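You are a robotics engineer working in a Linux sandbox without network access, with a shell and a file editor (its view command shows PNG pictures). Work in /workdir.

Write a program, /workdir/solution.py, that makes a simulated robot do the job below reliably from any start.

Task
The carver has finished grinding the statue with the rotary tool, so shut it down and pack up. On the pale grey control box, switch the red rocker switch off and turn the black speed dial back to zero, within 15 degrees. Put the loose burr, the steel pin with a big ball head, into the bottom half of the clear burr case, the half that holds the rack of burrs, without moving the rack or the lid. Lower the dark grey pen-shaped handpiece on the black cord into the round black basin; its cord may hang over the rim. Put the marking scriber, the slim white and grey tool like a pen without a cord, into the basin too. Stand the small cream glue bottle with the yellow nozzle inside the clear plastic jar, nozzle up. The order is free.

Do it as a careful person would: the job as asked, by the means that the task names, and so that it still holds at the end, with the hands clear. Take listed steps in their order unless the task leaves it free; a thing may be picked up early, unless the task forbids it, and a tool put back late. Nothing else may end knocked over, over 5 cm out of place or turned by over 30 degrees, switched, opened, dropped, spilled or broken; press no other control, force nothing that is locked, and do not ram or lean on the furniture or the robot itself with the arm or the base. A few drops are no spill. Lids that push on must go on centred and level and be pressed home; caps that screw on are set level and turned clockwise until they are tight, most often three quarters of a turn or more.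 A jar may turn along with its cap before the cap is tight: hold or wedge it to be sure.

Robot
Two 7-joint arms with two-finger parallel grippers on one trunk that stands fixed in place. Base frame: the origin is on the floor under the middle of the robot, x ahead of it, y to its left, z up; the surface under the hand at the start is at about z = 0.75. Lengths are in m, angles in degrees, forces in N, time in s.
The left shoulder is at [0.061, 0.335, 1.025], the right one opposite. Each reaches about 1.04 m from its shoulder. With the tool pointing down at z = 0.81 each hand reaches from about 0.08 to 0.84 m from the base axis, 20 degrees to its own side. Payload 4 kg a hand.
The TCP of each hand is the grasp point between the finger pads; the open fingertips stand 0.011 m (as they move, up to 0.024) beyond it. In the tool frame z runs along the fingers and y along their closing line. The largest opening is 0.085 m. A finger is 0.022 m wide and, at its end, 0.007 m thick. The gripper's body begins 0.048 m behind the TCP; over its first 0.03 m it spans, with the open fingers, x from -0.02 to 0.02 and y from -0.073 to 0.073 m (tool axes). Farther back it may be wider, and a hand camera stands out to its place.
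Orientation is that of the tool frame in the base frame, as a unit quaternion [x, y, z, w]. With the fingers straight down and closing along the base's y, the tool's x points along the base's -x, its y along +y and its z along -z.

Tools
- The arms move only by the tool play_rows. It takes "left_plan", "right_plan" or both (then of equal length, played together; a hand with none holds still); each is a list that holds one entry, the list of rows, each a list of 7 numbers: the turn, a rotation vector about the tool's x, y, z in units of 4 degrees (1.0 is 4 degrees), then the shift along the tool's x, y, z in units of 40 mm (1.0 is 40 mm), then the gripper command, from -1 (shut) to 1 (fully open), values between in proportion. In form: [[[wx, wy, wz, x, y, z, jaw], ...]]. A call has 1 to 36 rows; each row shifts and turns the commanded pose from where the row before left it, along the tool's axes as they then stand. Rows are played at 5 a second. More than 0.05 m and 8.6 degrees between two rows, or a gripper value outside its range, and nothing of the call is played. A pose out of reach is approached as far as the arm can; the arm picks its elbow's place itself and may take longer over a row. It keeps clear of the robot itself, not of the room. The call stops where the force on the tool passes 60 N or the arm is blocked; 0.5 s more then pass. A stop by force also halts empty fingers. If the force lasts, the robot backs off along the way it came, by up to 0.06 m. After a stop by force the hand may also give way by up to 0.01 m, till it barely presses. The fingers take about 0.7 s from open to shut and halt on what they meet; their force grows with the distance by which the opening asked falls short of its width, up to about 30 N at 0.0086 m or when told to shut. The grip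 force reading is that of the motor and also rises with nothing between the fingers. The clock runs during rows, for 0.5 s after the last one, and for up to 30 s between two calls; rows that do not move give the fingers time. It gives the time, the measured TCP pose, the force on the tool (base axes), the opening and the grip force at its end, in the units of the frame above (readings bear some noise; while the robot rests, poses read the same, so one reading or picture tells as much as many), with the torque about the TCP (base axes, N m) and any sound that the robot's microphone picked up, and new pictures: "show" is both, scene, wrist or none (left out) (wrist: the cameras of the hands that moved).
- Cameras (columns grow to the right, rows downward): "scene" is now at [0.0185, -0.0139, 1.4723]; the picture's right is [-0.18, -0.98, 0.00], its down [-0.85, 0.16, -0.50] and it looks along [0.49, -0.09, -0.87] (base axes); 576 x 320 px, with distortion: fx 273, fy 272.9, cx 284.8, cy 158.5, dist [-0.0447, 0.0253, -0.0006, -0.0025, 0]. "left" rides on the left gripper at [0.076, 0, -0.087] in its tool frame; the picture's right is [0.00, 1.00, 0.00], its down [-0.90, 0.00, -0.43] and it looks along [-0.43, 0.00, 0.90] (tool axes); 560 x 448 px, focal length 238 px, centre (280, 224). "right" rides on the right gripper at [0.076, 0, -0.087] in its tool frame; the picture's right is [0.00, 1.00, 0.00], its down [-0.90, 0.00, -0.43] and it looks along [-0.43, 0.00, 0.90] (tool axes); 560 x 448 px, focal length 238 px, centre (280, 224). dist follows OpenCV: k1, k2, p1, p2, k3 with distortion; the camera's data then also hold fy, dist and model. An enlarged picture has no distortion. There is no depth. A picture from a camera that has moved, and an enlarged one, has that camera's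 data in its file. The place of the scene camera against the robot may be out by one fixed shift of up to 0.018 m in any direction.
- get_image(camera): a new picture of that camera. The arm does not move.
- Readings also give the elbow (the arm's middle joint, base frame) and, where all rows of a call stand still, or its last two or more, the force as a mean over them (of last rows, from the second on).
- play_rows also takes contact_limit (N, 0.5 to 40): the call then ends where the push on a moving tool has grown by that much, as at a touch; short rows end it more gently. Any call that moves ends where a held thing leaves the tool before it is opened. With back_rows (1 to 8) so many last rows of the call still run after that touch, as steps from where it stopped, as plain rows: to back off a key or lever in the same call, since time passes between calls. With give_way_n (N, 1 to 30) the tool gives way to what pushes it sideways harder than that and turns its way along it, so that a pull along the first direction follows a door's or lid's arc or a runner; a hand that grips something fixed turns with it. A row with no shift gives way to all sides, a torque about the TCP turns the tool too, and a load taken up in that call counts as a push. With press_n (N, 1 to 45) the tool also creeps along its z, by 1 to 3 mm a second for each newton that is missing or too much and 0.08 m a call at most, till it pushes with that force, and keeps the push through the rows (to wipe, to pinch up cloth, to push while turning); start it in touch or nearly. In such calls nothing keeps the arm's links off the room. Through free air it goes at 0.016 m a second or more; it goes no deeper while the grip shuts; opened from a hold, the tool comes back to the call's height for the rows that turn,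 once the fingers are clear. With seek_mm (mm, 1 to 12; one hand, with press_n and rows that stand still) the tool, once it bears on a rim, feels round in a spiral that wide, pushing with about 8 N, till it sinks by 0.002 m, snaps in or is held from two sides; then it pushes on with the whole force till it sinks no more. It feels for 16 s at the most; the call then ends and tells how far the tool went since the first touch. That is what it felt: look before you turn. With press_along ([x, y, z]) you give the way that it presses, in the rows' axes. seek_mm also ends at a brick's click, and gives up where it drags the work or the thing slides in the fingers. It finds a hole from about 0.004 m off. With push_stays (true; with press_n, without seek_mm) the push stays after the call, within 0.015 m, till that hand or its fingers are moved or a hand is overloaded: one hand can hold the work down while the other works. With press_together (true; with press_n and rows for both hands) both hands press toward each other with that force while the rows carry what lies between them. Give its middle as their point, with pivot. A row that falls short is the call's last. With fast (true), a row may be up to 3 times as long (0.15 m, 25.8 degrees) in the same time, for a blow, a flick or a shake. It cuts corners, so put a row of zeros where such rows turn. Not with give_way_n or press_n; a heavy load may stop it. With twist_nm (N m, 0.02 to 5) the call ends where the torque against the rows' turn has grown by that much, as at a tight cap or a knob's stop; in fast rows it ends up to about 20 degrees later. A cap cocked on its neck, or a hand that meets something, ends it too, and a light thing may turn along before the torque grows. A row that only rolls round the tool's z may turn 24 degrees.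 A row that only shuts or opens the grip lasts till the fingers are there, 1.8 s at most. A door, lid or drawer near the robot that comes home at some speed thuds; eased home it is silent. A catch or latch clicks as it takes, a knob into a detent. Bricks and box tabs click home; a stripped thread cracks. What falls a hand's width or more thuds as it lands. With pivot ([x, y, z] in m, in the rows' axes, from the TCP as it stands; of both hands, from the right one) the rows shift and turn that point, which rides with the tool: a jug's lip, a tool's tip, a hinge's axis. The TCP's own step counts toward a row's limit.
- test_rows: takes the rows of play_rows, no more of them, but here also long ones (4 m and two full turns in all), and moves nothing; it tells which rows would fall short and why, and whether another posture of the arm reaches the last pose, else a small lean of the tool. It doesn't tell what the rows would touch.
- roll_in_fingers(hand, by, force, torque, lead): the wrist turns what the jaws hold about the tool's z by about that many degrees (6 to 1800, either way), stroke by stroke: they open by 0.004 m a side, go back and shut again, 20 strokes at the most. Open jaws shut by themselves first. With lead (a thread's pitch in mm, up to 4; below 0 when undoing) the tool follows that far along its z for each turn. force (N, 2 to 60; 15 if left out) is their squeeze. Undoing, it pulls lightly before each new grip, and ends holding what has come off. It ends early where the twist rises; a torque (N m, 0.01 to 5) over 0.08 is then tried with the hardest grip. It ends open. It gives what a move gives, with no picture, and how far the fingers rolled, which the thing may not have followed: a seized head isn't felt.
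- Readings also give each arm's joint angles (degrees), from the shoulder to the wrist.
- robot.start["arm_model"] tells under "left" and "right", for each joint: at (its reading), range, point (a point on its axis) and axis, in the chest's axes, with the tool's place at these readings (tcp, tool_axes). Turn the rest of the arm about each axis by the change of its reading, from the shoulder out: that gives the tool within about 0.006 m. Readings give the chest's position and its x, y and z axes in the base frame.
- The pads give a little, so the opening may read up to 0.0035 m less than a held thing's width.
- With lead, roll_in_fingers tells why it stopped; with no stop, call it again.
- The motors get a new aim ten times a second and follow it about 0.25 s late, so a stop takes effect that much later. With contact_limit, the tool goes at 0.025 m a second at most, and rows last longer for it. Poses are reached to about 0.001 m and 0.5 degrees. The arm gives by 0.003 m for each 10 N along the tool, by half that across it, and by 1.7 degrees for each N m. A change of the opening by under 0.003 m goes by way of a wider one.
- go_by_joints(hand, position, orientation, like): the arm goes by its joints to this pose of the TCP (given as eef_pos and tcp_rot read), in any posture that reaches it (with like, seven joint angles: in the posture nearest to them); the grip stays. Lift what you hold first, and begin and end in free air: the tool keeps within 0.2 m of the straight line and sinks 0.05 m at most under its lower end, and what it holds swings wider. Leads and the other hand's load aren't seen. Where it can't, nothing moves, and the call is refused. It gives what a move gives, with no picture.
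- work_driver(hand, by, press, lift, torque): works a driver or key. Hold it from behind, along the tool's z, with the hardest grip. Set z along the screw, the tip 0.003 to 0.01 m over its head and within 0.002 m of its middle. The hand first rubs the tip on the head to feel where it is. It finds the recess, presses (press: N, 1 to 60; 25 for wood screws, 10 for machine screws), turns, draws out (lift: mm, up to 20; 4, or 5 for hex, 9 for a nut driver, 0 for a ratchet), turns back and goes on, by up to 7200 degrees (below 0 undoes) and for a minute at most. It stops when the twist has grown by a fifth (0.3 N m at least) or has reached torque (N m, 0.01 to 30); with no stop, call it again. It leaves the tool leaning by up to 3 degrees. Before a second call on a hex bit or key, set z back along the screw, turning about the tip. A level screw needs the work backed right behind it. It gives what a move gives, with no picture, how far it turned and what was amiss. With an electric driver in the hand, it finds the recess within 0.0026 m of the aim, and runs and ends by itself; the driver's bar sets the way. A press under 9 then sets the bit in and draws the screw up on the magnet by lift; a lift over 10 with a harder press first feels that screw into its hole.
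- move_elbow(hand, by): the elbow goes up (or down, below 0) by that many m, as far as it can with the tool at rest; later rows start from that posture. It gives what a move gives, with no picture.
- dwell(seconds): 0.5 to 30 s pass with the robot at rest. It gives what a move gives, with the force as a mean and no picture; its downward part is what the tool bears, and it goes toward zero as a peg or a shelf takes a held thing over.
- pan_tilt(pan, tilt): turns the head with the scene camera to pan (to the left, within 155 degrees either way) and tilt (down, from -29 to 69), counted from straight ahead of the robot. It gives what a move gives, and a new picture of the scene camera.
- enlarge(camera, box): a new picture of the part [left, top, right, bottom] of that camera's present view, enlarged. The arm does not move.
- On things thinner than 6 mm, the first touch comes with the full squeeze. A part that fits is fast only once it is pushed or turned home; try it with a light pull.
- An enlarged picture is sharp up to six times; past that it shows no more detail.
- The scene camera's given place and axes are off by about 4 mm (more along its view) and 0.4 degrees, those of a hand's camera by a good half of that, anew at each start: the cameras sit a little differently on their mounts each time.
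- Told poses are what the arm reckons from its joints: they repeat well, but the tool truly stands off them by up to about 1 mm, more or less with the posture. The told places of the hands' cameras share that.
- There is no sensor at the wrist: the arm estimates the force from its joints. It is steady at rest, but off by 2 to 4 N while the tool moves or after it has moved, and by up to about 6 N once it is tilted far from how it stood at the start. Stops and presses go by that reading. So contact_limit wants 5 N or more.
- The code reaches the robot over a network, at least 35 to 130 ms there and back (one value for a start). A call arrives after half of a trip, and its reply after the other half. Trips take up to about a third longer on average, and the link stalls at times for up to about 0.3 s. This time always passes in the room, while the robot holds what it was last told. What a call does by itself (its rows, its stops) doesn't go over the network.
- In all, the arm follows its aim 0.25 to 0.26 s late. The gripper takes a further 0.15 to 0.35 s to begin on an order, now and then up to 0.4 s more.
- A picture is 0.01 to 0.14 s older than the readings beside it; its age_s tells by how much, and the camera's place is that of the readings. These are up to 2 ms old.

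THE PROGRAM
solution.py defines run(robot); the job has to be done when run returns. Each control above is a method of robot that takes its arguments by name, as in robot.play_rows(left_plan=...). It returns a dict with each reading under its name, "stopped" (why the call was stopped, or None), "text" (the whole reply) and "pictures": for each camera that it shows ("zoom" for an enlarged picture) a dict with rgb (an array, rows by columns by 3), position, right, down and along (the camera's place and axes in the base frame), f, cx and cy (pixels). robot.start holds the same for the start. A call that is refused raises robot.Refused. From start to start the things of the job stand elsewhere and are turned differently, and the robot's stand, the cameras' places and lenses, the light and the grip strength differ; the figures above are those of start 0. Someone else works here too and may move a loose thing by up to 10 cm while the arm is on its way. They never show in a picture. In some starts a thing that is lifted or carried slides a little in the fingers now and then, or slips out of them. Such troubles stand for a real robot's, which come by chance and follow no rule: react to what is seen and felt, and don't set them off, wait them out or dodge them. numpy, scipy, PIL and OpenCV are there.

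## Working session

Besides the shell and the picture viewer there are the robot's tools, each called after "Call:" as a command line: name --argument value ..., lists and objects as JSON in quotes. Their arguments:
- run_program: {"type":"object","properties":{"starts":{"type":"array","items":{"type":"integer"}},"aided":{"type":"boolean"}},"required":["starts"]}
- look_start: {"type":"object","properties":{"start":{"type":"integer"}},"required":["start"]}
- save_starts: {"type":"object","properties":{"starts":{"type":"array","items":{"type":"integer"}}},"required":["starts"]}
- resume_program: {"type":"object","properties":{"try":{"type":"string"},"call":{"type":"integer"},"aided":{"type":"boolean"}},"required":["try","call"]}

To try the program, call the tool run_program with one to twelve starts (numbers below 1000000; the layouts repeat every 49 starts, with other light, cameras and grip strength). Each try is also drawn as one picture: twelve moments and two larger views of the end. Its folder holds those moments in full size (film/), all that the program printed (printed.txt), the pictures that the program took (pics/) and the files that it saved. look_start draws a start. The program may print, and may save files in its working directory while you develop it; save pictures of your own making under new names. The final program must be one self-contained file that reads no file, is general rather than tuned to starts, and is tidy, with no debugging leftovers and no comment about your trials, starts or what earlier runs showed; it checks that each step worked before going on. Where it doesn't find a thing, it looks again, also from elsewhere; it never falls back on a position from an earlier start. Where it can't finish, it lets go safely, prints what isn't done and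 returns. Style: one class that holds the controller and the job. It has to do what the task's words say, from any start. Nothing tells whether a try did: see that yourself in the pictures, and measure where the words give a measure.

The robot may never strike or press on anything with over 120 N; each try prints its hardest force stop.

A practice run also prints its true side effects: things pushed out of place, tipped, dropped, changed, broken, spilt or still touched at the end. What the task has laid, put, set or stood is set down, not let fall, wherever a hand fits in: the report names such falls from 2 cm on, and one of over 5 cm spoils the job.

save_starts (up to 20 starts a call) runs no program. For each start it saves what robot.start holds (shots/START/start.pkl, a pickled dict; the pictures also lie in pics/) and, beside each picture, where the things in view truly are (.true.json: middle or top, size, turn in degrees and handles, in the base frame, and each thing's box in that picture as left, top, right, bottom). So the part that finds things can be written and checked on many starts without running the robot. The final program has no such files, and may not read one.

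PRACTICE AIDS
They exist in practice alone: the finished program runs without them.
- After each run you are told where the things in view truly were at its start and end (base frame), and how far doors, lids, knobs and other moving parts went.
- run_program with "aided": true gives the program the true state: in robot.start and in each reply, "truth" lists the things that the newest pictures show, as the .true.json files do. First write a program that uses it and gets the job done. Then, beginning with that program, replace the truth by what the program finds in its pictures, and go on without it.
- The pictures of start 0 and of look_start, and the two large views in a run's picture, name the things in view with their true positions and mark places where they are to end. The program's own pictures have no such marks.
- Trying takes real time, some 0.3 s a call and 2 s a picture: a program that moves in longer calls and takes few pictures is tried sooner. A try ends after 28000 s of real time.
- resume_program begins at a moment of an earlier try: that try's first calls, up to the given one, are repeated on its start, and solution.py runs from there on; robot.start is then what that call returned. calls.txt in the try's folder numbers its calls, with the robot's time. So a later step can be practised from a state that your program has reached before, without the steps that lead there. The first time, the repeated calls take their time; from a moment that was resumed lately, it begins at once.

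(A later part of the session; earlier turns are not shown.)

View /workdir/view/a.png

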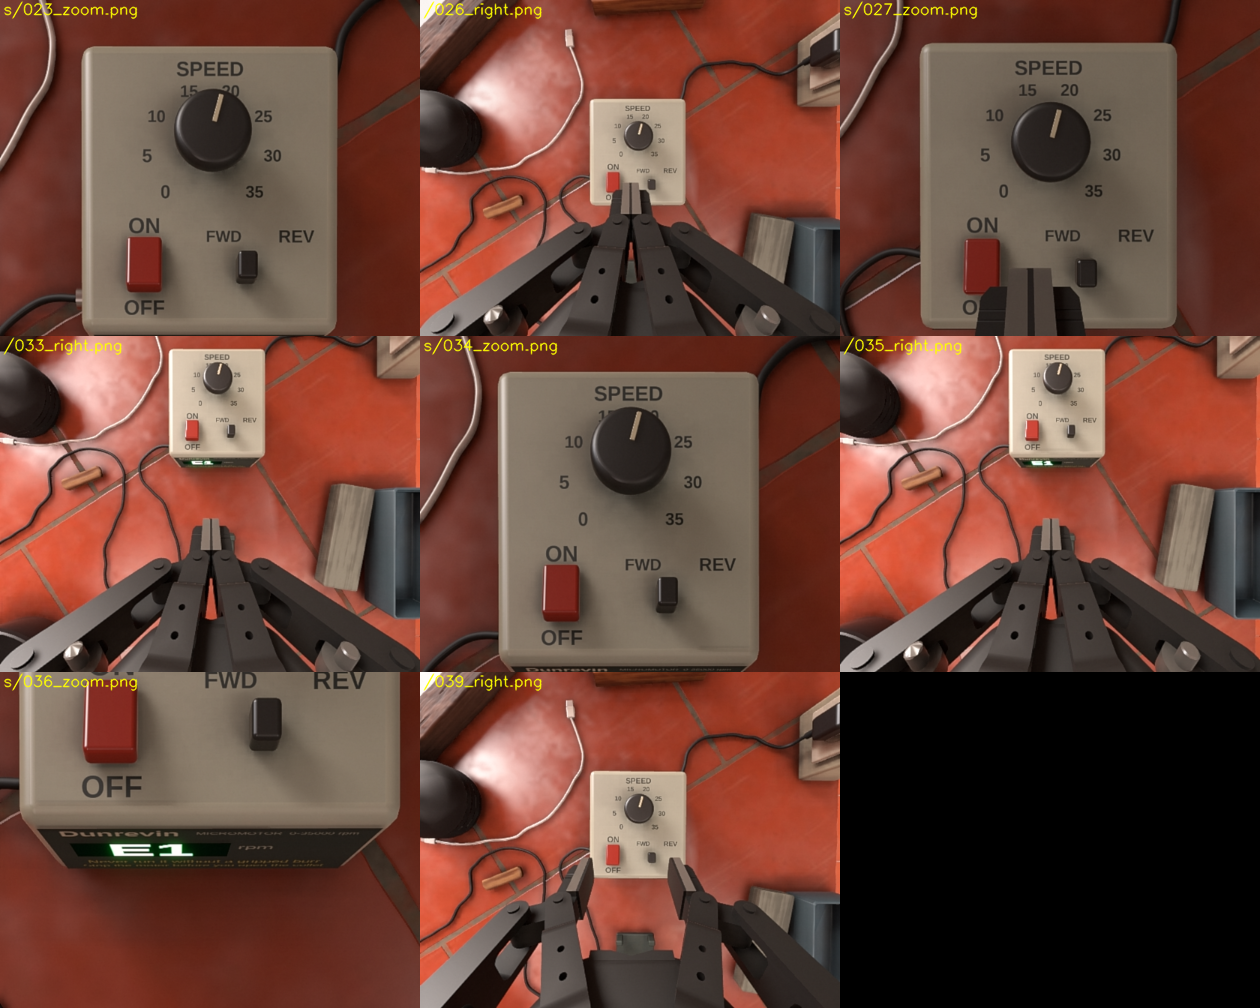

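```bash
cd /workdir; ls; wc -l src/*.py; cat src/50_job.py | sed -n 1,420p
```

```text
dev
pics
runs
shots
sol_019.py
sol_027.py
sol_028.py
solution.py
src
src_011
src_018
src_019
src_025
src_027
start0
view
   98 src/00_head.py
   94 src/10_robot.py
  247 src/20_vision.py
   67 src/30_shapes.py
  186 src/40_plans.py
  611 src/50_job.py
 1303 total
# ---------------------------------------------------------------- the job

# Places from which to search the bench: hand, TCP, lean away from the robot. The first two of each
# hand take in most of it.
LOOKOUTS = [("right", (0.36, -0.25, 1.05), 0), ("right", (0.66, -0.28, 1.03), 25),
            ("left", (0.38, 0.28, 1.08), 0), ("left", (0.60, 0.22, 1.06), 10),
            ("right", (0.44, -0.42, 1.02), 0), ("left", (0.40, 0.06, 1.06), 0),
            ("left", (0.36, 0.50, 1.05), 0), ("right", (0.52, -0.12, 1.04), 10),
            ("right", (0.34, -0.55, 1.05), 0), ("left", (0.56, 0.36, 1.10), 0)]
FIRST_LOOKOUT = {"case": 0, "burr": 0, "control box": 1, "basin": 2, "jar": 2, "bottle": 2,
                 "fallen bottle": 2, "scriber": 3, "handpiece": 3}
PARKED = {"left": np.array([0.36, 0.50, 1.07]), "right": np.array([0.36, -0.56, 1.07])}
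ELBOW_UP = [-35.0, 8.0, 0.0, 93.0, 0.0, 80.0, 35.0]  # about the joint angles of either parked arm
CRUISE = 0.155  # how high over the bench an empty hand travels
SKIM = 0.022  # how high a load is lifted at first, and how high the burr is carried where the way is free
ATTEMPTS = 10
TOO_DEAR = 20  # the cost from which a plan is given up
OUT_OF_REACH = "out of reach"


class PackUp:
    """Drives the two arms through the job and checks each step. Mishaps raise RuntimeError."""

    def __init__(self, robot):
        self.robot = robot
        self.readings = dict(robot.start)
        self.opening = {hand: FULL_OPENING for hand in SHOULDER}
        self.finger_fit = {hand: -CAMERA_SHIFTS ** 2 @ [600, 600, 120] for hand in SHOULDER}
        self.loads = {}  # by hand: what it holds, the grip, the grasp, the width and the tool's pose at the pick
        self.places = {}
        self.last_seen = {name: LOOKOUTS[number][1] for name, number in FIRST_LOOKOUT.items()}
        self.hints = {}  # by thing: a place that deserves a close look
        self.vain_searches = 0
        self.let_go = set()  # things that have left the fingers and may be in their containers
        self.trying = None  # the thing and the grasp of the pick that is under way
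        self.refused = {name: [] for name in CHORES}  # grasps that have failed on a thing as it lies
        self.litter = {"case": 0.0, "basin": 0.0}
        self.presses = 0
        self.setting = 0.0

    # ------------------------------------------------------------ moving

    def pose(self, hand):
        return (np.array(self.readings[hand + "_eef_pos"], float),
                Rotation.from_quat(self.readings[hand + "_tcp_rot"]).as_matrix())

    def width(self, hand):
        return self.readings[hand + "_grip_width"]

    def play(self, hand, poses, **options):
        """Leads the tool through the poses, one row each; tells why it didn't get to the last, if it didn't."""
        jaw = float(np.clip(2 * self.opening[hand] / FULL_OPENING - 1, -1, 1))
        for first in range(0, len(poses), 36):
            rows, (position, R) = [], self.pose(hand)
            for target, turned in poses[first:first + 36]:
                spin = np.degrees(Rotation.from_matrix(R.T @ turned).as_rotvec())
                rows.append([*map(float, spin / 4), *map(float, (target - position) @ R / 0.04), jaw])
                position, R = target, turned
            reply = self.robot.play_rows(**{hand + "_plan": [rows]}, **options)
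            self.readings.update(reply)
            if reply["stopped"]:
                return reply["stopped"]
            if np.linalg.norm(self.pose(hand)[0] - position) > 0.01 or turn_between(self.pose(hand)[1], R) > 6:
                return OUT_OF_REACH
        return None

    def path(self, hand, corners, step):
        """Poses along straight stretches, turning the way that keeps the last joint off its stop."""
        position, R = self.pose(hand)
        yaw, lean = yaw_and_lean(R)
        roll = self.readings[hand + "_joint angles"][6] * (1 if hand == "right" else -1)
        easy = bearing_of_wrist(hand, (position, R)) + 180 + roll
        yaw, poses = easy + wrapped(yaw - easy), []
        for target, turned in corners:
            target = within_reach(hand, target, turned)
            new_yaw, new_lean = yaw_and_lean(turned)
            easy = bearing_of_wrist(hand, (target, turned)) + 180
            near = abs(wrapped(new_yaw - yaw)) < 20
            new_yaw = yaw + wrapped(new_yaw - yaw) if near else easy + wrapped(new_yaw - easy)
            angle = np.hypot(new_yaw - yaw, np.degrees(np.linalg.norm(new_lean - lean)))
            count = int(np.ceil(max(np.linalg.norm(target - position) / step, angle / 7, 1e-6)))
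            for part in np.arange(1, count + 1) / count:
                tilt = Rotation.from_rotvec(lean + part * (new_lean - lean)).as_matrix()
                R = tilt @ leaning(yaw + part * (new_yaw - yaw))
                place = within_reach(hand, position + part * (target - position), R)
                before = poses[-1][0] if poses else self.pose(hand)[0]
                pieces = int(np.linalg.norm(place - before) / 0.048) + 1
                poses += [(before + (place - before) * k / pieces, R) for k in range(1, pieces + 1)]
            position, yaw, lean = target, new_yaw, new_lean
        return poses

    def move(self, hand, *corners, step=0.04, **options):
        """Moves along straight stretches; tells why it was stopped, if it was. Out of reach, it turns back."""
        start, poses = self.pose(hand), self.path(hand, corners, step)
        stopped = self.play(hand, poses + poses[-1:], **options)
        self.check_hold(hand)
        if stopped == OUT_OF_REACH:
            position, R = self.pose(hand)
            reached = np.argmin([np.linalg.norm(p - position) + turn_between(turned, R) / 300 for p, turned in poses])
            self.play(hand, self.path(hand, poses[:reached][::-1] + [start], step))
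            raise RuntimeError(f"the {hand} arm can't get there")
        return stopped

    def shift(self, hand, offset, **options):
        position, R = self.pose(hand)
        return self.move(hand, (position + offset, R), **options)

    def safe_height(self, hand, R, carry=None):
        """The TCP height at which a hand and its load pass over the things on the bench, or `carry` over it."""
        lowest = lowest_point(R, self.width(hand))
        if hand not in self.loads:
            return BENCH + CRUISE - lowest
        name, grasp = self.loads[hand]["name"], self.loads[hand]["grasp"]
        underside = (BULK[name] * [1, 1, 0] - grasp[0]) @ grasp[1] @ R.T
        return BENCH + (carry or CHORES[name]["carry"]) - min(lowest, underside[:, 2].min())

    def follow(self, hand, corners):
        if self.move(hand, *corners, step=0.025 if hand in self.loads else 0.04):
            raise RuntimeError(f"the {hand} arm was stopped on its way")

    def travel(self, hand, goal):
        """Goes to a pose over the top of the things on the bench."""
        here = self.pose(hand)
        height = max(self.safe_height(hand, R) for _, R in (here, goal))
        corners = [(np.append(position[:2], max(position[2], height)), R) for position, R in (here, goal)]
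        if apart(here[0], goal[0]) < 0.03 and turn_between(here[1], goal[1]) < 20:
            corners = []
        self.follow(hand, corners + [goal])

    def low_way(self, hand, goal):
        """Corners of a way that keeps the load low by going round things: here, beside a pose, on its axis."""
        load, here = self.loads[hand], self.pose(hand)
        obstacles = self.bulk(load["name"])
        tree = cKDTree(obstacles)
        along = goal[1][:, 2]
        options = []
        for carry, distance, bearing in itertools.product((SKIM, 0.045, 0.085), (0.05, 0.09, 0.14), range(0, 360, 15)):
            entry = goal[0] + (self.safe_height(hand, goal[1], carry) - goal[0][2]) * along / along[2]
            beside = entry + distance * unit(bearing)
            toward_edge = max(min(here[0][0], entry[0], 0.27) - beside[0], 0)
            cost = 60 * carry + 5 * (apart(here[0], beside) + distance) + 40 * toward_edge
            options.append((cost, carry, beside, entry))
        best = (np.inf, None)
        for cost, carry, beside, entry in sorted(options, key=lambda option: option[0]):
            if cost > best[0]:
                break
            raised = np.append(here[0][:2], self.safe_height(hand, here[1], carry))
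            corners = [(raised, here[1]), (beside, goal[1]), (entry, goal[1])]
            poses = tuple(map(np.array, zip(*self.path(hand, corners, 0.01))))
            positions, R = compose(poses, inverse(load["grasp"]))
            body = positions[:, None] + BULK[load["name"]] @ np.swapaxes(R, 1, 2)
            gap = np.minimum(tree.query(body)[0], body[..., 2] - BENCH).min()
            over_lid = apart(positions, compose(self.places["case"], (LID, np.eye(3)))[0]).min() < 0.06
            cost += (crowding(poses, self.width(hand), obstacles, 0.011).max() + strain(hand, poses).max()
                     + (max(0.011 - gap, 0) / 0.002) ** 2 + over_lid + 40 * (body[..., 2].max(0).min() - BENCH - carry))
            if cost < best[0]:
                best = cost, corners
        return best[1]

    def feel_toward(self, hand, goal, step, limit=6):
        """Creeps toward a pose until something resists twice over; tells how far short it ended."""
        short = np.inf
        for _ in range(4):
            stopped = self.move(hand, goal, step=step, contact_limit=limit)
            before, short = short, np.linalg.norm(self.pose(hand)[0] - goal[0])
            if not stopped or short < 0.002 or before - short < 0.002:
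                break
        return short

    def set_opening(self, hand, opening):
        self.opening[hand] = opening
        self.play(hand, [self.pose(hand)] * 2)

    def check_hold(self, hand):
        load = self.loads.get(hand)
        if load and (self.width(hand) < 0.001 or abs(self.width(hand) - load["width"]) > 0.005):
            raise RuntimeError(f"the {load['name']} has slipped")

    def park(self, hand):
        """Takes a hand out of the other's way and brings its elbow back up."""
        if apart(self.pose(hand)[0], PARKED[hand]) > 0.02:
            self.travel(hand, (PARKED[hand], leaning(180)))
            if abs(self.readings[hand + "_joint angles"][2]) > 45:
                with contextlib.suppress(self.robot.Refused):
                    self.readings.update(self.robot.go_by_joints(
                        hand=hand, position=PARKED[hand].tolist(), orientation=[1, 0, 0, 0], like=ELBOW_UP))

    def make_room(self, hand):
        self.park("left" if hand == "right" else "right")

    # ------------------------------------------------------------ seeing

    def view_of(self, hand, picture):
        """A picture with the camera's place corrected by where it has seen the fingertips."""
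        shift = CAMERA_SHIFTS[np.argmax(self.finger_fit[hand])]
        position = picture["position"] + shift @ np.array([picture["right"], picture["down"], picture["along"]])
        return make_view({**picture, "position": position}, self.pose(hand), self.width(hand))

    def look(self, hand):
        """A new view from a hand's camera; empty fingers in it help to place the camera."""
        reply = self.robot.get_image(camera=hand)
        self.readings.update(reply)
        picture = reply["pictures"][hand]
        if hand not in self.loads and self.width(hand) > 0.01:
            self.finger_fit[hand] += fingertip_fit(make_view(picture), self.pose(hand), self.width(hand))
        return self.view_of(hand, picture)

    def close_up(self, hand, view, points):
        """An enlargement of the part of a view that shows the points."""
        columns, rows = project(view, points)
        height, width = view["rgb"].shape[:2]
        half = np.clip(max(np.ptp(columns), np.ptp(rows) * width / height) * 0.62 + 8, width / 12, width / 2)
        if half > 0.36 * width or "enlarged" in view:
            return view
        half = np.array([half, half * height / width])
        middle = [(columns.min() + columns.max()) / 2, (rows.min() + rows.max()) / 2]
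        middle = np.clip(middle, half, [width, height] - half)
        reply = self.robot.enlarge(camera=hand, box=[int(round(v)) for v in (*(middle - half), *(middle + half))])
        return self.view_of(hand, {**reply["pictures"]["zoom"], "enlarged": True})

    def spot(self, hand, view, name, centre, radius, lenience=0.0):
        """Seeks a thing round a place in a view; gives its pose and the picture that shows it, or None.

        Less evidence will do for a thing that is just where it was seen before."""
        shape, known = SHAPES[name], self.places.get(name)
        rough = candidates(view, shape, centre, radius, 5)
        if known:
            rough.append((np.append(known[0][:2], centre[2]), known[1]))
        for pose, score in sorted((best_fit(view, shape, pose) for pose in rough), key=lambda fit: -fit[1])[:3]:
            mark = shape["mark"] - (0.08 if known and is_near(shape, pose, known, 0.006) else lenience)
            if score > mark - 0.08:
                points = np.vstack([clue["rows"][:, :3] for clue in shape["clues"]])
                closer = self.close_up(hand, view, pose[0] + points @ pose[1].T)
                pose, score = best_fit(closer, shape, pose)
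                if score > mark:
                    return pose, closer
                if apart(pose[0], self.last_seen[name]) < 0.2:
                    self.hints.setdefault(name, pose[0])
        return None

    def search(self, hand, pose, names):
        """Looks down from a pose and notes the places of those of the things that it shows."""
        self.make_room(hand)
        self.opening[hand] = FULL_OPENING
        self.travel(hand, pose)
        view = self.look(hand)
        below, radius = np.append(view["position"][:2], BENCH), min(0.8 * (view["position"][2] - BENCH), 0.32)
        for name in names:
            found = self.spot(hand, view, name, below, radius, lenience=0.04 * self.vain_searches)
            if found:
                self.places[name] = found[0]

    def survey(self):
        """Takes a first look over the whole bench."""
        for number in (2, 3, 0, 1):
            hand, position, lean = LOOKOUTS[number]
            names = [name for name, first in FIRST_LOOKOUT.items() if first == number and name != "fallen bottle"]
            self.search(hand, (np.array(position), leaning(180, lean)), names)

    def find(self, *names):
        """Searches until one of the things is seen: close up on a hint, else from the lookouts. Gives its name."""
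        lookouts = sorted(LOOKOUTS, key=lambda lookout: apart(lookout[1], self.last_seen[names[0]]))
        while not any(name in self.places for name in names):
            hinted = [name for name in names if name in self.hints]
            if hinted:
                point = np.append(self.hints.pop(hinted[0])[:2], BENCH)
                hand = "left" if point[1] > -0.05 else "right"
                self.search(hand, vantage(hand, point, 0.28, 180, -UP), names)
                self.hints = {name: hint for name, hint in self.hints.items() if name not in names}
            elif lookouts:
                hand, position, lean = lookouts.pop(0)
                self.search(hand, (np.array(position), leaning(180, lean)), names)
            else:
                self.vain_searches += 1
                raise RuntimeError(f"the {names[0]} can't be found")
        return next(name for name in names if name in self.places)

    def forget(self, name):
        """Gives up a thing's place, which stays as a hint for the next search."""
        if name in self.places:
            self.last_seen[name] = self.hints[name] = self.places.pop(name)[0]

    def spot_again(self, hand, name, radius=0.13):
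        """Takes a new look at a thing from where the hand is; gives the picture, or None if it's gone."""
        centre = np.append(self.places[name][0][:2], BENCH)
        found = self.spot(hand, self.look(hand), name, centre, radius)
        if found:
            self.places[name] = found[0]
        return found and found[1]

    def is_still_there(self, hand, name):
        """Checks a thing's place from close by; what the gripper hides counts neither for it nor against it."""
        view = dict(self.look(hand), unseen=CLOSE_MARK)
        return refine(view, CLOSE_SHAPES[name], self.places[name])[1] > CLOSE_MARK

    def look_down_on(self, hand, name, yaw=180, sight=-UP):
        """Brings the camera over a thing, higher each time that it isn't seen there; gives the picture."""
        self.make_room(hand)
        for distance in max(0.25, 2.3 * SHAPES[name]["size"]) + np.array([0, 0.06, 0.12, 0.06]):
            centre = self.places[name][0]
            position, R = vantage(hand, centre, distance, yaw, sight)
            rise = max(self.safe_height(hand, R) - position[2], 0)
            self.travel(hand, (position + rise * sight / sight[2], R))
            view = self.spot_again(hand, name)
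            if view and apart(self.places[name][0], centre) < 0.03:
                return view
        self.forget(name)
        raise RuntimeError(f"the {name} isn't where it was")

    # ------------------------------------------------------------ the control box

    def inspect_box(self, back):
        """Looks at the control box from `back` in front of its dial, or else from near there."""
        self.find("control box")
        self.make_room("right")
        for offset in ([-back, 0.01, 0.22], [-back - 0.02, 0.05, 0.25], [-back, -0.05, 0.25]):
            self.travel("right", compose(self.places["control box"], (np.array(offset), leaning(180, 25))))
            view = self.spot_again("right", "control box")
            if view:
                return view
        self.forget("control box")
        raise RuntimeError("the control box isn't where it was")

    def is_off(self):
        """Looks whether the display has gone dark, once the rocker has been pressed."""
        if not self.presses:
            return False
        self.inspect_box(0.19)
        position, R = self.places["control box"]
        panel = position + PANEL @ R.T
        return display_is_dark(self.close_up("right", self.look("right"), panel), panel)

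    def press_rocker(self):
        """Presses the rocker's near end down with the edge of the shut fingertips."""
        self.opening["right"] = 0.0
        self.inspect_box(0.07)
        options = []
        for lean in (15, 25, 35):
            R = leaning(180, lean)
            tip = ROCKER + [-0.008, 0, 0] - R @ np.array([-0.010, 0, 0.0235])
            options.append(compose(self.places["control box"], (tip, R)))
        position, R = min(options, key=lambda pose: strain("right", pose) + abs(pose[1][2, 2] + 0.9))
        self.move("right", (position + 0.06 * UP, R), (position + 0.025 * UP, R))
        self.move("right", (position, R), step=0.002, contact_limit=min(12 + 3 * self.presses, 21))
        self.presses += 1
        self.shift("right", 0.05 * UP)

    def is_at_zero(self):
        """Reads the dial's setting from its white line."""
        self.opening["right"] = 0.055
        self.inspect_box(0.07)
        box_pose = self.places["control box"]
        view = self.close_up("right", self.look("right"), box_pose[0] + disc((0, 0, DIAL_TOP), 0.022))
        self.setting = (DIAL_ZERO - pointer_heading(view, box_pose) + 45) % 360 - 45
        return abs(self.setting) < 7

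    def turn_dial(self):
        """Turns the dial counter-clockwise by its setting, stroke by stroke, or until it meets its stop."""
        def stroke(lean, middle):
            R = leaning(180 + middle + swings, lean, middle + swings)
            pads = (DIAL_GRIP + 0.0002 * max(lean - 25, 0)) * UP
            return compose(self.places["control box"], (pads - 0.014 * R[:, :, 2], R))

        angle = abs(self.setting) + 3
        count = int(np.ceil(angle / 60))
        swings = np.linspace(-0.5, 0.5, int(angle / count / 3) + 2) * angle / count
        choice = min(itertools.product((20, 25, 30, 35), (0, -10, 10, -20, 20)),
                     key=lambda option: strain("right", stroke(*option)).max() + 0.01 * option[0])
        poses = list(zip(*stroke(*choice)))
        position, R = poses[0]
        for _ in range(count):
            self.move("right", (position + 0.04 * UP, R))
            if self.feel_toward("right", (position, R), 0.006, limit=8) > 0.005:
                raise RuntimeError("the fingers didn't get round the dial")
            self.set_opening("right", 0.03)
            if not 0.033 < self.width("right") < 0.042:
                raise RuntimeError("the fingers missed the dial")
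            at_stop = self.play("right", poses[1:], twist_nm=0.4)
            self.set_opening("right", 0.055)
            self.shift("right", 0.04 * UP)
            if at_stop:
                return

    # ------------------------------------------------------------ packing

    def bulk(self, *left_out):
        """Points on the tops of the known things, but for those named."""
        points = [position + BULK[name] @ R.T for name, (position, R) in self.places.items() if name not in left_out]
        return np.vstack(points + [np.empty((0, 3))])

    def rests(self, name):
        """Poses in which a thing may be set down, with costs."""
        job = CHORES[name]
        place = self.places[job["target"]]
        cord = heading_of(self.places.get("control box", (place[0] + unit(0),))[0] - place[0])
        return free_rests(job, job["rests"](place, cord), self.bulk(name, job["target"]))

    def plan_grasp(self, name):
        """The hand, the grip and the grasp with which to take a thing."""
        place, rests, obstacles = self.places[name], self.rests(name), self.bulk(name)
        usual = LOOKOUTS[FIRST_LOOKOUT[name]][0]
        best = (TOO_DEAR, None)
        for hold, hand in itertools.product(CHORES[name]["grips"], sorted(SHOULDER, key=lambda hand: hand != usual)):
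            penalty = float(hand != usual)
            cost, grasp = best_grasp(hand, hold, place, rests, obstacles, self.refused[name], best[0] - penalty)
            if grasp:
                best = cost + penalty, (hand, hold, grasp)
        if not best[1]:
            raise RuntimeError(f"the {name} can't be got at")
        return best[1]

    def plan_rest(self, hand):
        """The tool's pose for setting its load down."""
        load = self.loads[hand]
        cost, pose = best_rest(hand, load["hold"], load["grasp"], self.rests(load["name"]), self.bulk(load["name"]))
        if cost > TOO_DEAR:
            raise RuntimeError(f"the {load['name']} can't be set down out of this grasp")
        return pose

    def hover_over(self, name):
```

```bash
cd /workdir; cat src/00_head.py src/10_robot.py; grep -n "def \|^[A-Z_]* = " src/20_vision.py
```

```text
"""Shut down the carver's rotary tool and pack up the bench.

Things are found by matching small 3-D outlines against the hand cameras' pictures. Grasps and
set-downs are chosen from many candidates by the arm's reach and by the gripper's clearance.
Lengths are in m, angles in degrees. A pose is a pair (position, rotation matrix).
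"""
import contextlib
import functools
import itertools

import cv2
import numpy as np
from scipy.ndimage import grey_closing, grey_opening
from scipy.spatial import cKDTree
from scipy.spatial.transform import Rotation

BENCH = 0.75
FLOOR = 0.004  # the height of a container's floor above the bench
NEAR_STRIP = (0.17, 0.46)  # the x range, clear of robot and statue, for the wrist of a steeply leaning tool
UP = np.array([0.0, 0.0, 1.0])
TOOL_DOWN = np.diag([-1.0, 1.0, -1.0])
SHOULDER = {"left": np.array([0.061, 0.335, 1.025]), "right": np.array([0.061, -0.335, 1.025])}
COLUMNS = np.array([[-0.08, 0.0, 1.0], *SHOULDER.values()])  # the head's post and the arms' upright bases
UPPER_ARM, FOREARM, WRIST_TO_TCP = 0.421, 0.315, 0.310
NEAREST, FARTHEST = 0.254, 0.722  # usable distances from the shoulder to the wrist
CAMERA = np.array([0.076, 0.0, -0.087])
FULL_OPENING = 0.085


# ---------------------------------------------------------------- geometry

def unit(heading):
    angle = np.radians(heading)
    return np.stack([np.cos(angle), np.sin(angle), 0 * angle], -1)


def normalised(v):
    return v / (np.linalg.norm(v, axis=-1, keepdims=True) + 1e-12)


def wrapped(angle):
    return (angle + 180.0) % 360.0 - 180.0


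def heading_of(v):
    return np.degrees(np.arctan2(v[..., 1], v[..., 0]))


def apart(a, b):
    """Distance over the bench, heights aside."""
    return np.linalg.norm(np.asarray(a)[..., :2] - np.asarray(b)[..., :2], axis=-1)


def turn(axes, *angles):
    """Rotation matrices for turns about the named axes, the last one applied first."""
    angles = np.broadcast_arrays(*angles)
    R = np.eye(3)
    for axis, angle in zip(axes, angles):
        vectors = np.radians(angle).reshape(-1, 1) * np.eye(3)["xyz".index(axis)]
        R = R @ Rotation.from_rotvec(vectors).as_matrix().reshape(*angle.shape, 3, 3)
    return R


def turn_between(a, b):
    return np.degrees(Rotation.from_matrix(a.T @ b).magnitude())


def rotated(R, v):
    return np.einsum("...ij,...j->...i", R, v)


def compose(outer, inner):
    return outer[0] + rotated(outer[1], inner[0]), outer[1] @ inner[1]


def inverse(pose):
    back = np.swapaxes(pose[1], -1, -2)
    return -rotated(back, pose[0]), back


def grid(*values):
    """Every combination of the values, as one array for each argument."""
    return np.array(list(itertools.product(*values)), float).T


def leaning(yaw, lean=0.0, toward=0.0):
    """The tool pointing down and turned by yaw, its fingers leaning toward a heading."""
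    return turn("zyz", toward, -np.asarray(lean), np.subtract(yaw, toward)) @ TOOL_DOWN


def yaw_and_lean(R):
    """The yaw of a tool and its lean as a rotation vector."""
    axis = np.cross(-UP, R[:, 2])
    lean = normalised(axis) * np.arctan2(np.linalg.norm(axis), -R[2, 2])
    upright = Rotation.from_rotvec(-lean).as_matrix() @ R @ TOOL_DOWN
    return heading_of(upright[:, 0]), lean


# ---------------------------------------------------------------- arm and gripper

def fingertips(opening):
    """How far the fingertips stand beyond the TCP."""
    return np.interp(opening, [0, 0.02, 0.04, 0.055, 0.07, 0.085],
                     [0.024, 0.0242, 0.0226, 0.0202, 0.0164, 0.011])


def gripper_sections(opening):
    """The gripper's cross-sections from the tips back: z, half width in y, least x, greatest x."""
    tip, half = fingertips(opening), opening / 2
    elbow = 0.064 + 0.13 * opening
    return np.array([[tip, half + 0.0065, -0.011, 0.011],
                     [tip - 0.006, half + 0.013, -0.011, 0.011],
                     [tip - 0.046, half + 0.029, -0.0135, 0.0135],
                     [tip - 0.088, elbow, -0.02, 0.02],
                     [-0.083, elbow, -0.02, 0.02],
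                     [-0.085, 0.046, -0.055, 0.097],
                     [-0.120, 0.046, -0.055, 0.097],
                     [-0.170, 0.046, -0.046, 0.080],
                     [-0.310, 0.046, -0.046, 0.046]])


def clearance(pose, opening, obstacles):
    """For each tool pose, the gripper's distance from the nearest of the obstacle points."""
    z, half, low, high = gripper_sections(opening)[::-1].T
    local = (obstacles[None] - pose[0][:, None]) @ pose[1]
    x, y, depth = local[..., 0], np.abs(local[..., 1]), local[..., 2]
    gaps = [0.9 * (y - np.interp(depth, z, half)), np.interp(depth, z, low) - x,
            x - np.interp(depth, z, high), depth - z[-1], z[0] - depth]
    return np.maximum.reduce(gaps).min(1)


def lowest_point(R, opening, sections=slice(None)):
    """Height of the gripper's lowest corner above its TCP."""
    corners = [(x, side * half, z) for z, half, low, high in gripper_sections(opening)[sections]
               for x in (low, high) for side in (-1, 1)]
    return (R[..., 2, :] @ np.array(corners).T).min(-1)


def strain(hand, pose):
    """Cost of tool poses for the arm, elbow up: small when easy, 10 or more out of reach."""
    position, R = pose
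    along = R[..., 2]
    wrist = position - WRIST_TO_TCP * along
    room = np.min([apart(part, column) for part in (wrist, position + R @ CAMERA) for column in COLUMNS], 0)
    reach = wrist - SHOULDER[hand]
    span = np.linalg.norm(reach, axis=-1)
    out = normalised(reach)
    hinge = normalised(np.cross(UP, out))
    foot = np.clip((span ** 2 + UPPER_ARM ** 2 - FOREARM ** 2) / (2 * span), 0, UPPER_ARM)
    rise = np.sqrt(UPPER_ARM ** 2 - foot ** 2)
    forearm = normalised(reach - foot[..., None] * out - rise[..., None] * np.cross(out, hinge))
    wrist_axis = normalised(np.cross(forearm, along))

    def angle(a, b):
        return np.degrees(np.arccos(np.clip((a * b).sum(-1), -1, 1)))

    def excess(value, scale):
        return np.maximum(value / scale, 0) ** 2

    bend, twist, roll = angle(forearm, along), angle(wrist_axis, hinge), angle(-wrist_axis, R[..., 1])
    off_strip = np.abs(wrist[..., 0] - np.clip(wrist[..., 0], *NEAR_STRIP)) * (along[..., 2] > -0.8)
    out_of_reach = (span < NEAREST) | (span > FARTHEST) | (room < 0.135)
    return (10.0 * out_of_reach + excess(0.18 - room, 0.03) + excess(off_strip, 0.04)
            + excess(NEAREST + 0.02 - span, 0.04) + excess(span - FARTHEST + 0.02, 0.04)
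            + excess(bend - 100, 6) + excess(22 - bend, 8) + excess(twist - 65, 25)
            + excess(roll - 110, 20) + 0.2 * excess(roll, 120))


def bearing_of_wrist(hand, pose):
    return heading_of(pose[0] - WRIST_TO_TCP * pose[1][:, 2] - SHOULDER[hand])


def within_reach(hand, position, R):
    """The position, raised or drawn in as far as the arm needs."""
    reach = position - WRIST_TO_TCP * R[:, 2] - SHOULDER[hand]
    level = np.hypot(*reach[:2])
    if np.linalg.norm(reach) < NEAREST:
        return position + (np.sqrt(NEAREST ** 2 - level ** 2) - reach[2]) * UP
    if np.linalg.norm(reach) > FARTHEST:
        return position - (level - np.sqrt(FARTHEST ** 2 - reach[2] ** 2)) * unit(heading_of(reach))
    return position


def vantage(hand, point, distance, yaw, sight):
    """An easy tool pose near a yaw whose camera sees a point from a distance, along about `sight`."""
    yaws, lean, toward = grid(np.arange(0, 360, 15), [0, 10, 20, 30], np.arange(0, 360, 45))
    R = leaning(yaws, lean, toward)
    rays = R @ normalised(np.array([-0.12, 0, 1]))
    positions = point - distance * rays - R @ CAMERA
    costs = strain(hand, (positions, R)) + 25 * ((rays - sight) ** 2).sum(1) + (wrapped(yaws - yaw) / 120) ** 2
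    best = np.argmin(costs + (lean / 16) ** 2)
    return positions[best], R[best]
3:def project(view, points):
10:def pixel_size(view, point):
14:def make_view(picture, tool=None, opening=0.0):
34:def sample(view, measure, points):
47:def edge(measure, contrast, *runs):
52:def area(measure, low, high, points):
56:def lone(measure, contrast, points, fence):
60:def busy(measure, low, high, points):
64:def line(start, end, count, radius=0.0, extent=(0, 0, 0)):
72:def both_sides(run):
76:def tube(start, end, height, radius, count):
81:def ring(centre, radius, count, round_off=0.0, half_height=0.0):
86:def sides(corners, low, high, count):
93:def box(x0, x1, y0, y1, low, high, count):
97:def tube_end(x, height, half_width):
103:def disc(centre, radius, count=8):
107:def fence_level(samples):
116:def agreement(view, clue, pose, gap):
141:def fit_scores(view, clues, pose, gap, least=0.0):
154:def candidates(view, shape, centre, radius, count):
174:def refine(view, shape, pose, slack=0.004):
191:def best_fit(view, shape, pose):
197:def is_near(shape, pose, other, reach):
203:CAMERA_SHIFTS = grid(np.arange(-15, 16) * 0.0004, np.arange(-15, 16) * 0.0004, np.arange(-6, 7) * 0.0015).T
206:def fingertip_fit(view, tool, opening):
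222:def litter(view, pose, low, high, width):
232:def pointer_heading(view, box_pose):
242:def display_is_dark(view, panel):
```

```bash
cd /workdir; sed -n 420,611p src/50_job.py; sed -n 1,46p src/20_vision.py; sed -n 200,247p src/20_vision.py; grep -n "PANEL\|ROCKER\|DIAL_" src/30_shapes.py src/40_plans.py
```

```text
    def hover_over(self, name):
        """Brings an open hand over a thing until a fresh look shows it there; gives the plan."""
        for _ in range(4):
            hand, hold, grasp = self.plan_grasp(name)
            self.trying = name, grasp
            expected = self.places[name]
            position, R = compose(expected, grasp)
            self.make_room(hand)
            self.opening[hand] = hold["opening"]
            self.travel(hand, (position - 0.12 * R[:, 2], R))
            looks_down = (R @ normalised(0.14 * UP - CAMERA))[2] < -0.6
            if not (looks_down and self.spot_again(hand, name)):
                self.look_down_on(hand, name, yaw_and_lean(R)[0])
            if is_near(SHAPES[name], self.places[name], expected, 0.008):
                return hand, hold, grasp
        raise RuntimeError(f"the {name} keeps moving")

    def pick(self, name):
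        """Takes a thing off the bench, after a last look from just over it; gives the hand that holds it."""
        for _ in range(2):
            hand, hold, grasp = self.hover_over(name)
            position, R = compose(self.places[name], grasp)
            self.travel(hand, (position - 0.09 * R[:, 2], R))
            self.feel_toward(hand, (position - 0.045 * R[:, 2], R), 0.008)
            if self.is_still_there(hand, name):
                break
        self.feel_toward(hand, (position - 0.012 * R[:, 2], R), 0.008)
        self.feel_toward(hand, (position - hold["touch"] * UP, R), 0.003, limit=5)
        if self.pose(hand)[0][2] > position[2] + 0.0055:
            raise RuntimeError(f"something is in the way of taking the {name}")
        growth = fingertips(np.mean(hold["widths"])) - fingertips(hold["opening"])
        if hold["touch"] and growth > 0.001:
            self.shift(hand, (growth - 0.001) * UP)
        self.set_opening(hand, 0.0)
        if not hold["widths"][0] < self.width(hand) < hold["widths"][1]:
            raise RuntimeError(f"the fingers missed the {name}")
        self.loads[hand] = {"name": name, "hold": hold, "width": self.width(hand), "origin": self.pose(hand),
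                            "grasp": centred(compose(inverse(self.places[name]), self.pose(hand)))}
        self.shift(hand, SKIM * UP, step=0.01)
        return hand

    def lower(self, hand, goal):
        """Lowers the load to a pose from above, and on until it rests; tells how far short of the pose it ended."""
        position, R = goal
        height = max(self.safe_height(hand, R) - position[2], 0.05)
        self.travel(hand, (position + height * UP, R))
        self.feel_toward(hand, (position + 0.02 * UP, R), 0.008)
        self.feel_toward(hand, (position - 0.015 * UP, R), 0.003, limit=5)
        return self.pose(hand)[0][2] - position[2]

    def skim_into_case(self, hand):
        """Carries the burr just over the bench into its case; tells how far short of its place it ended."""
        self.follow(hand, self.low_way(hand, self.plan_rest(hand))[:2])
        if not self.is_still_there(hand, "case"):
            self.look_down_on(hand, "case", yaw_and_lean(self.pose(hand)[1])[0])
        goal = self.plan_rest(hand)
        self.follow(hand, self.low_way(hand, goal))
        return self.feel_toward(hand, goal, 0.004, limit=5)

    def release(self, hand):
        """Opens the fingers a little and notes where the load now lies."""
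        load = self.loads.pop(hand)
        self.places[load["name"]] = compose(self.pose(hand), inverse(load["grasp"]))
        self.set_opening(hand, load["hold"]["release"])

    def set_down(self, hand):
        """Carries the load to its place, lowers it until it rests and lets go."""
        name, hold = self.loads[hand]["name"], self.loads[hand]["hold"]
        job = CHORES[name]
        for _ in range(2):
            if name == "burr":
                short = self.skim_into_case(hand)
                way_out = -max(hold["run_in"] - short, 0.02) * self.pose(hand)[1][:, 2]
            else:
                if job["target"] != name:
                    self.look_down_on(hand, job["target"], yaw_and_lean(self.plan_rest(hand)[1])[0])
                short = self.lower(hand, self.plan_rest(hand))
                way_out = max(0.1 - short, 0.02) * UP
            if short < job["leeway"]:
                self.release(hand)
            self.shift(hand, way_out, step=0.012)
            if hand not in self.loads:
                self.trying, self.refused[name] = None, []
                return
        raise RuntimeError(f"something is in the way of setting the {name} down")

    def stow(self, name):
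        """Takes a thing to its container; a fallen bottle is only stood up on the bench."""
        self.find(CHORES[name]["target"])
        if name in self.let_go:
            self.forget(name)
        if name == "bottle" and self.find(name, "fallen bottle") != name:
            self.set_down(self.pick("fallen bottle"))
            self.forget("fallen bottle")
            return
        self.places.pop("fallen bottle", None)
        self.find(name)
        self.set_down(self.pick(name))
        self.let_go.add(name)

    def is_stowed(self, name):
        """Looks into the thing's container; the first look only shows how it is without the thing."""
        target, hand = CHORES[name]["target"], LOOKOUTS[FIRST_LOOKOUT[name]][0]
        self.find(target)
        self.opening[hand] = 0.06
        under_rack = -0.35 * self.places[target][1][:, 1] * (target == "case")
        view = self.look_down_on(hand, target, sight=normalised(under_rack - UP))
        place = self.places[target]
        if target == "jar":
            found = name in self.let_go and self.spot(hand, view, name, place[0] + FLOOR * UP, 0.025)
            return bool(found) and apart(found[0][0], place[0]) < 0.025
        covered = litter(view, place, *FLOORS[target])
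        if name not in self.let_go:
            self.litter[target] = covered
            return False
        found = target == "case" and self.spot(hand, view, name, place[0] + FLOOR * UP, 0.07)
        if found:
            ends = compose(inverse(place), found[0])
            return bool((np.abs(ends[0] + BULK[name] @ ends[1].T)[:, :2] < CASE_FLOOR).all())
        return covered > self.litter[target] + CHORES[name]["covers"]

    # ------------------------------------------------------------ mishaps and the whole job

    def put_back(self, hand):
        """Sets the load down where it was taken from, carrying it high in case it has slid down."""
        load = self.loads[hand]
        load["width"] = self.width(hand)
        ends = self.pose(hand), load["origin"]
        height = max(self.safe_height(hand, R) for _, R in ends) + 0.05
        self.follow(hand, [(np.append(position[:2], height), R) for position, R in ends])
        self.lower(hand, load["origin"])
        self.release(hand)

    def recover(self):
        """Gets both hands empty and clear of the bench, and notes a grasp that has failed."""
        if self.trying:
            name, grasp = self.trying
            self.refused[name].append(grasp)
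            self.trying = None
        for hand in SHOULDER:
            if hand in self.loads and self.width(hand) > 0.001:
                with contextlib.suppress(RuntimeError, self.robot.Refused):
                    self.put_back(hand)
            if hand in self.loads:
                name = self.loads[hand]["name"]
                self.release(hand)
                self.forget(name)
                self.let_go.add(name)
                self.refused[name] = []
            if self.width(hand) > self.opening[hand] + 0.002:
                self.set_opening(hand, min(self.width(hand) + 0.012, FULL_OPENING))
            position, R = self.pose(hand)
            rise = self.safe_height(hand, R) - position[2]
            if rise > 0.005:
                self.shift(hand, rise * normalised(UP - R[:, 2]), step=0.015)

    def attempt(self, step):
        """Runs a step and gives its result, or None after clearing up a mishap."""
        try:
            return step()
        except (RuntimeError, self.robot.Refused) as mishap:
            print(f"Mishap: {mishap}.")
            with contextlib.suppress(RuntimeError, self.robot.Refused):
                self.recover()
        return None

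    def see_to(self, is_done, do):
        """Repeats a step until a look shows it done; tells whether it is."""
        self.vain_searches = 0
        for _ in range(ATTEMPTS):
            done = self.attempt(is_done)
            if done or self.vain_searches > 1:
                return bool(done)
            if done is not None:
                self.attempt(do)
        return bool(self.attempt(is_done))

    def run(self):
        steps = {"switch the control box off": (self.is_off, self.press_rocker),
                 "turn the dial to zero": (self.is_at_zero, self.turn_dial)}
        for name in ("burr", "scriber", "handpiece", "bottle"):
            steps[f"put the {name} into the {CHORES[name]['target']}"] = (
                functools.partial(self.is_stowed, name), functools.partial(self.stow, name))
        self.attempt(self.survey)
        left_over = [words for words, step in steps.items() if not self.see_to(*step)]
        for hand in SHOULDER:
            self.attempt(functools.partial(self.park, hand))
        print("Not done: " + "; ".join(left_over) + "." if left_over else "All done.")


def run(robot):
    PackUp(robot).run()
# ---------------------------------------------------------------- pictures

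def project(view, points):
    """Columns and rows at which points appear."""
    local = (points - view["position"]) @ np.array([view["right"], view["down"], view["along"]]).T
    scale = view["f"] / np.maximum(local[..., 2], 1e-3)
    return view["cx"] + local[..., 0] * scale, view["cy"] + local[..., 1] * scale


def pixel_size(view, point):
    return float((point - view["position"]) @ view["along"]) / view["f"]


def make_view(picture, tool=None, opening=0.0):
    """A picture with its colour measures, NaN where the gripper hides the bench, and a score for such places."""
    view = dict(picture, unseen=0.3)
    r, g, b = cv2.GaussianBlur(picture["rgb"].astype(np.float32), (0, 0), 0.7).transpose(2, 0, 1)
    measures = {"pale": (g - r) / (r + g + 8), "yellow": (g - b) / (g + b + 8),
                "light": np.log(g + b + 16), "dark": -np.log(r + 8)}
    measures["red"] = -measures["pale"]
    hidden = np.zeros(r.shape, np.uint8)
    if tool is not None:
        sections = gripper_sections(opening)[:4]
        for side, part in itertools.product((-1, 1), (slice(0, 3), slice(2, 4))):
            corners = [(x, side * y, z) for z, half, low, high in sections[part] for x in (low, high)
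                       for y in (half + 0.001, opening / 2 - 0.001 if z > -0.05 else -0.01)]
            outline = np.stack(project(view, tool[0] + np.array(corners) @ tool[1].T), -1)
            cv2.fillConvexPoly(hidden, cv2.convexHull(outline.astype(np.int32)), 1)
    for name, image in measures.items():
        view[name] = np.pad(np.where(hidden, np.nan, image), 1, constant_values=np.nan)
    return view


def sample(view, measure, points):
    image = view[measure]
    column, row = project(view, points)
    return image[np.clip(row + 1, 0, image.shape[0] - 1).astype(int),
                 np.clip(column + 1, 0, image.shape[1] - 1).astype(int)]


# ---------------------------------------------------------------- outlines
# A shape is a list of clues in the thing's own frame. An edge clue says that a measure is greater
# by `contrast` inside a silhouette than outside it; an area clue, that it exceeds a level; a lone
# clue, that it is greater at some points than on any line that runs on through one of two fences;
# a busy clue, that it keeps changing along a row of points.

    return apart(pose[0], other[0]) < reach and swing < 2 * reach


CAMERA_SHIFTS = grid(np.arange(-15, 16) * 0.0004, np.arange(-15, 16) * 0.0004, np.arange(-6, 7) * 0.0015).T


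def fingertip_fit(view, tool, opening):
    """How well the empty fingertips match a picture for each of the camera's possible shifts."""
    tip, half, corner = fingertips(opening), opening / 2 + 0.0004, 0.0035
    x, z = 0.011 - corner, tip - corner
    ends = (line((x, half + 0.005, z), (x, half + 0.001, z), 4, corner),
            line((x, -half - 0.001, z), (x, -half - 0.005, z), 4, corner))
    pads = line((0.007, half, tip), (-0.007, half, tip), 4), line((-0.007, -half, tip), (0.007, -half, tip), 4)
    clues = [edge(measure, contrast, *part) for part in (ends, pads)
             for measure, contrast in (("dark", 0.8), ("pale", 0.2))]
    around = [(0.02, side * (half + y), tip) for side in (-1, 1) for y in (-0.006, 0, 0.006)]
    backdrop = agreement(view, area("red", 0.1, 0.25, around), (tool[0][None], tool[1][None]), 0)[0]
    shifts = CAMERA_SHIFTS @ np.array([view["right"], view["down"], view["along"]])
    poses = tool[0] - shifts, np.broadcast_to(tool[1], (len(shifts), 3, 3))
    return (backdrop * fit_scores(view, clues, poses, 0.0006)) ** 4


def litter(view, pose, low, high, width):
    """The area that light things narrower than `width` cover within bounds on a container's floor."""
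    step = width / 20
    x, y = np.meshgrid(*[np.arange(a - width, b + width, step) for a, b in zip(low, high)])
    floor = pose[0] + np.stack([x, y, FLOOR + width / 3 + 0 * x], -1) @ pose[1].T
    light = np.nan_to_num(sample(view, "light", floor)).astype(np.float32)
    ridges = cv2.morphologyEx(light, cv2.MORPH_TOPHAT, cv2.getStructuringElement(cv2.MORPH_ELLIPSE, (21, 21)))
    return (ridges[20:-20, 20:-20] > 0.35).sum() * step ** 2


def pointer_heading(view, box_pose):
    """Where the dial's white line points, in the control box's frame."""
    headings, dx, dy = grid(np.arange(0, 360, 2), *[np.linspace(-0.0015, 0.0015, 3)] * 2)
    centres = np.stack([dx, dy, DIAL_TOP + 0 * dx], -1)[:, None]
    spokes = centres + np.linspace(0.004, 0.013, 8)[:, None] * unit(headings)[:, None]
    light = np.nan_to_num(sample(view, "light", box_pose[0] + spokes @ box_pose[1].T)).mean(1)
    weights = np.maximum(light - 0.5 * (light.max() + np.median(light)), 0)
    return heading_of(weights @ unit(headings))


def display_is_dark(view, panel):
    """Whether the points of the control box's front panel are in view, with no green figures shining."""
    green, light = sample(view, "pale", panel), sample(view, "light", panel)
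    return np.isnan(light).mean() < 0.05 and np.mean((green > 0.2) & (light > np.nanmedian(light) + 0.7)) < 0.003


src/30_shapes.py:7:ROCKER = np.array([-0.0605, 0.034, 0.089])  # the rocker's pivot, from the dial's axis
src/30_shapes.py:8:PANEL = grid([-0.092], np.arange(-0.055, 0.055, 0.001), np.arange(0.02, 0.075, 0.001)).T
src/30_shapes.py:9:DIAL_GRIP, DIAL_TOP, DIAL_ZERO = 0.104, 0.116, 135.0
```

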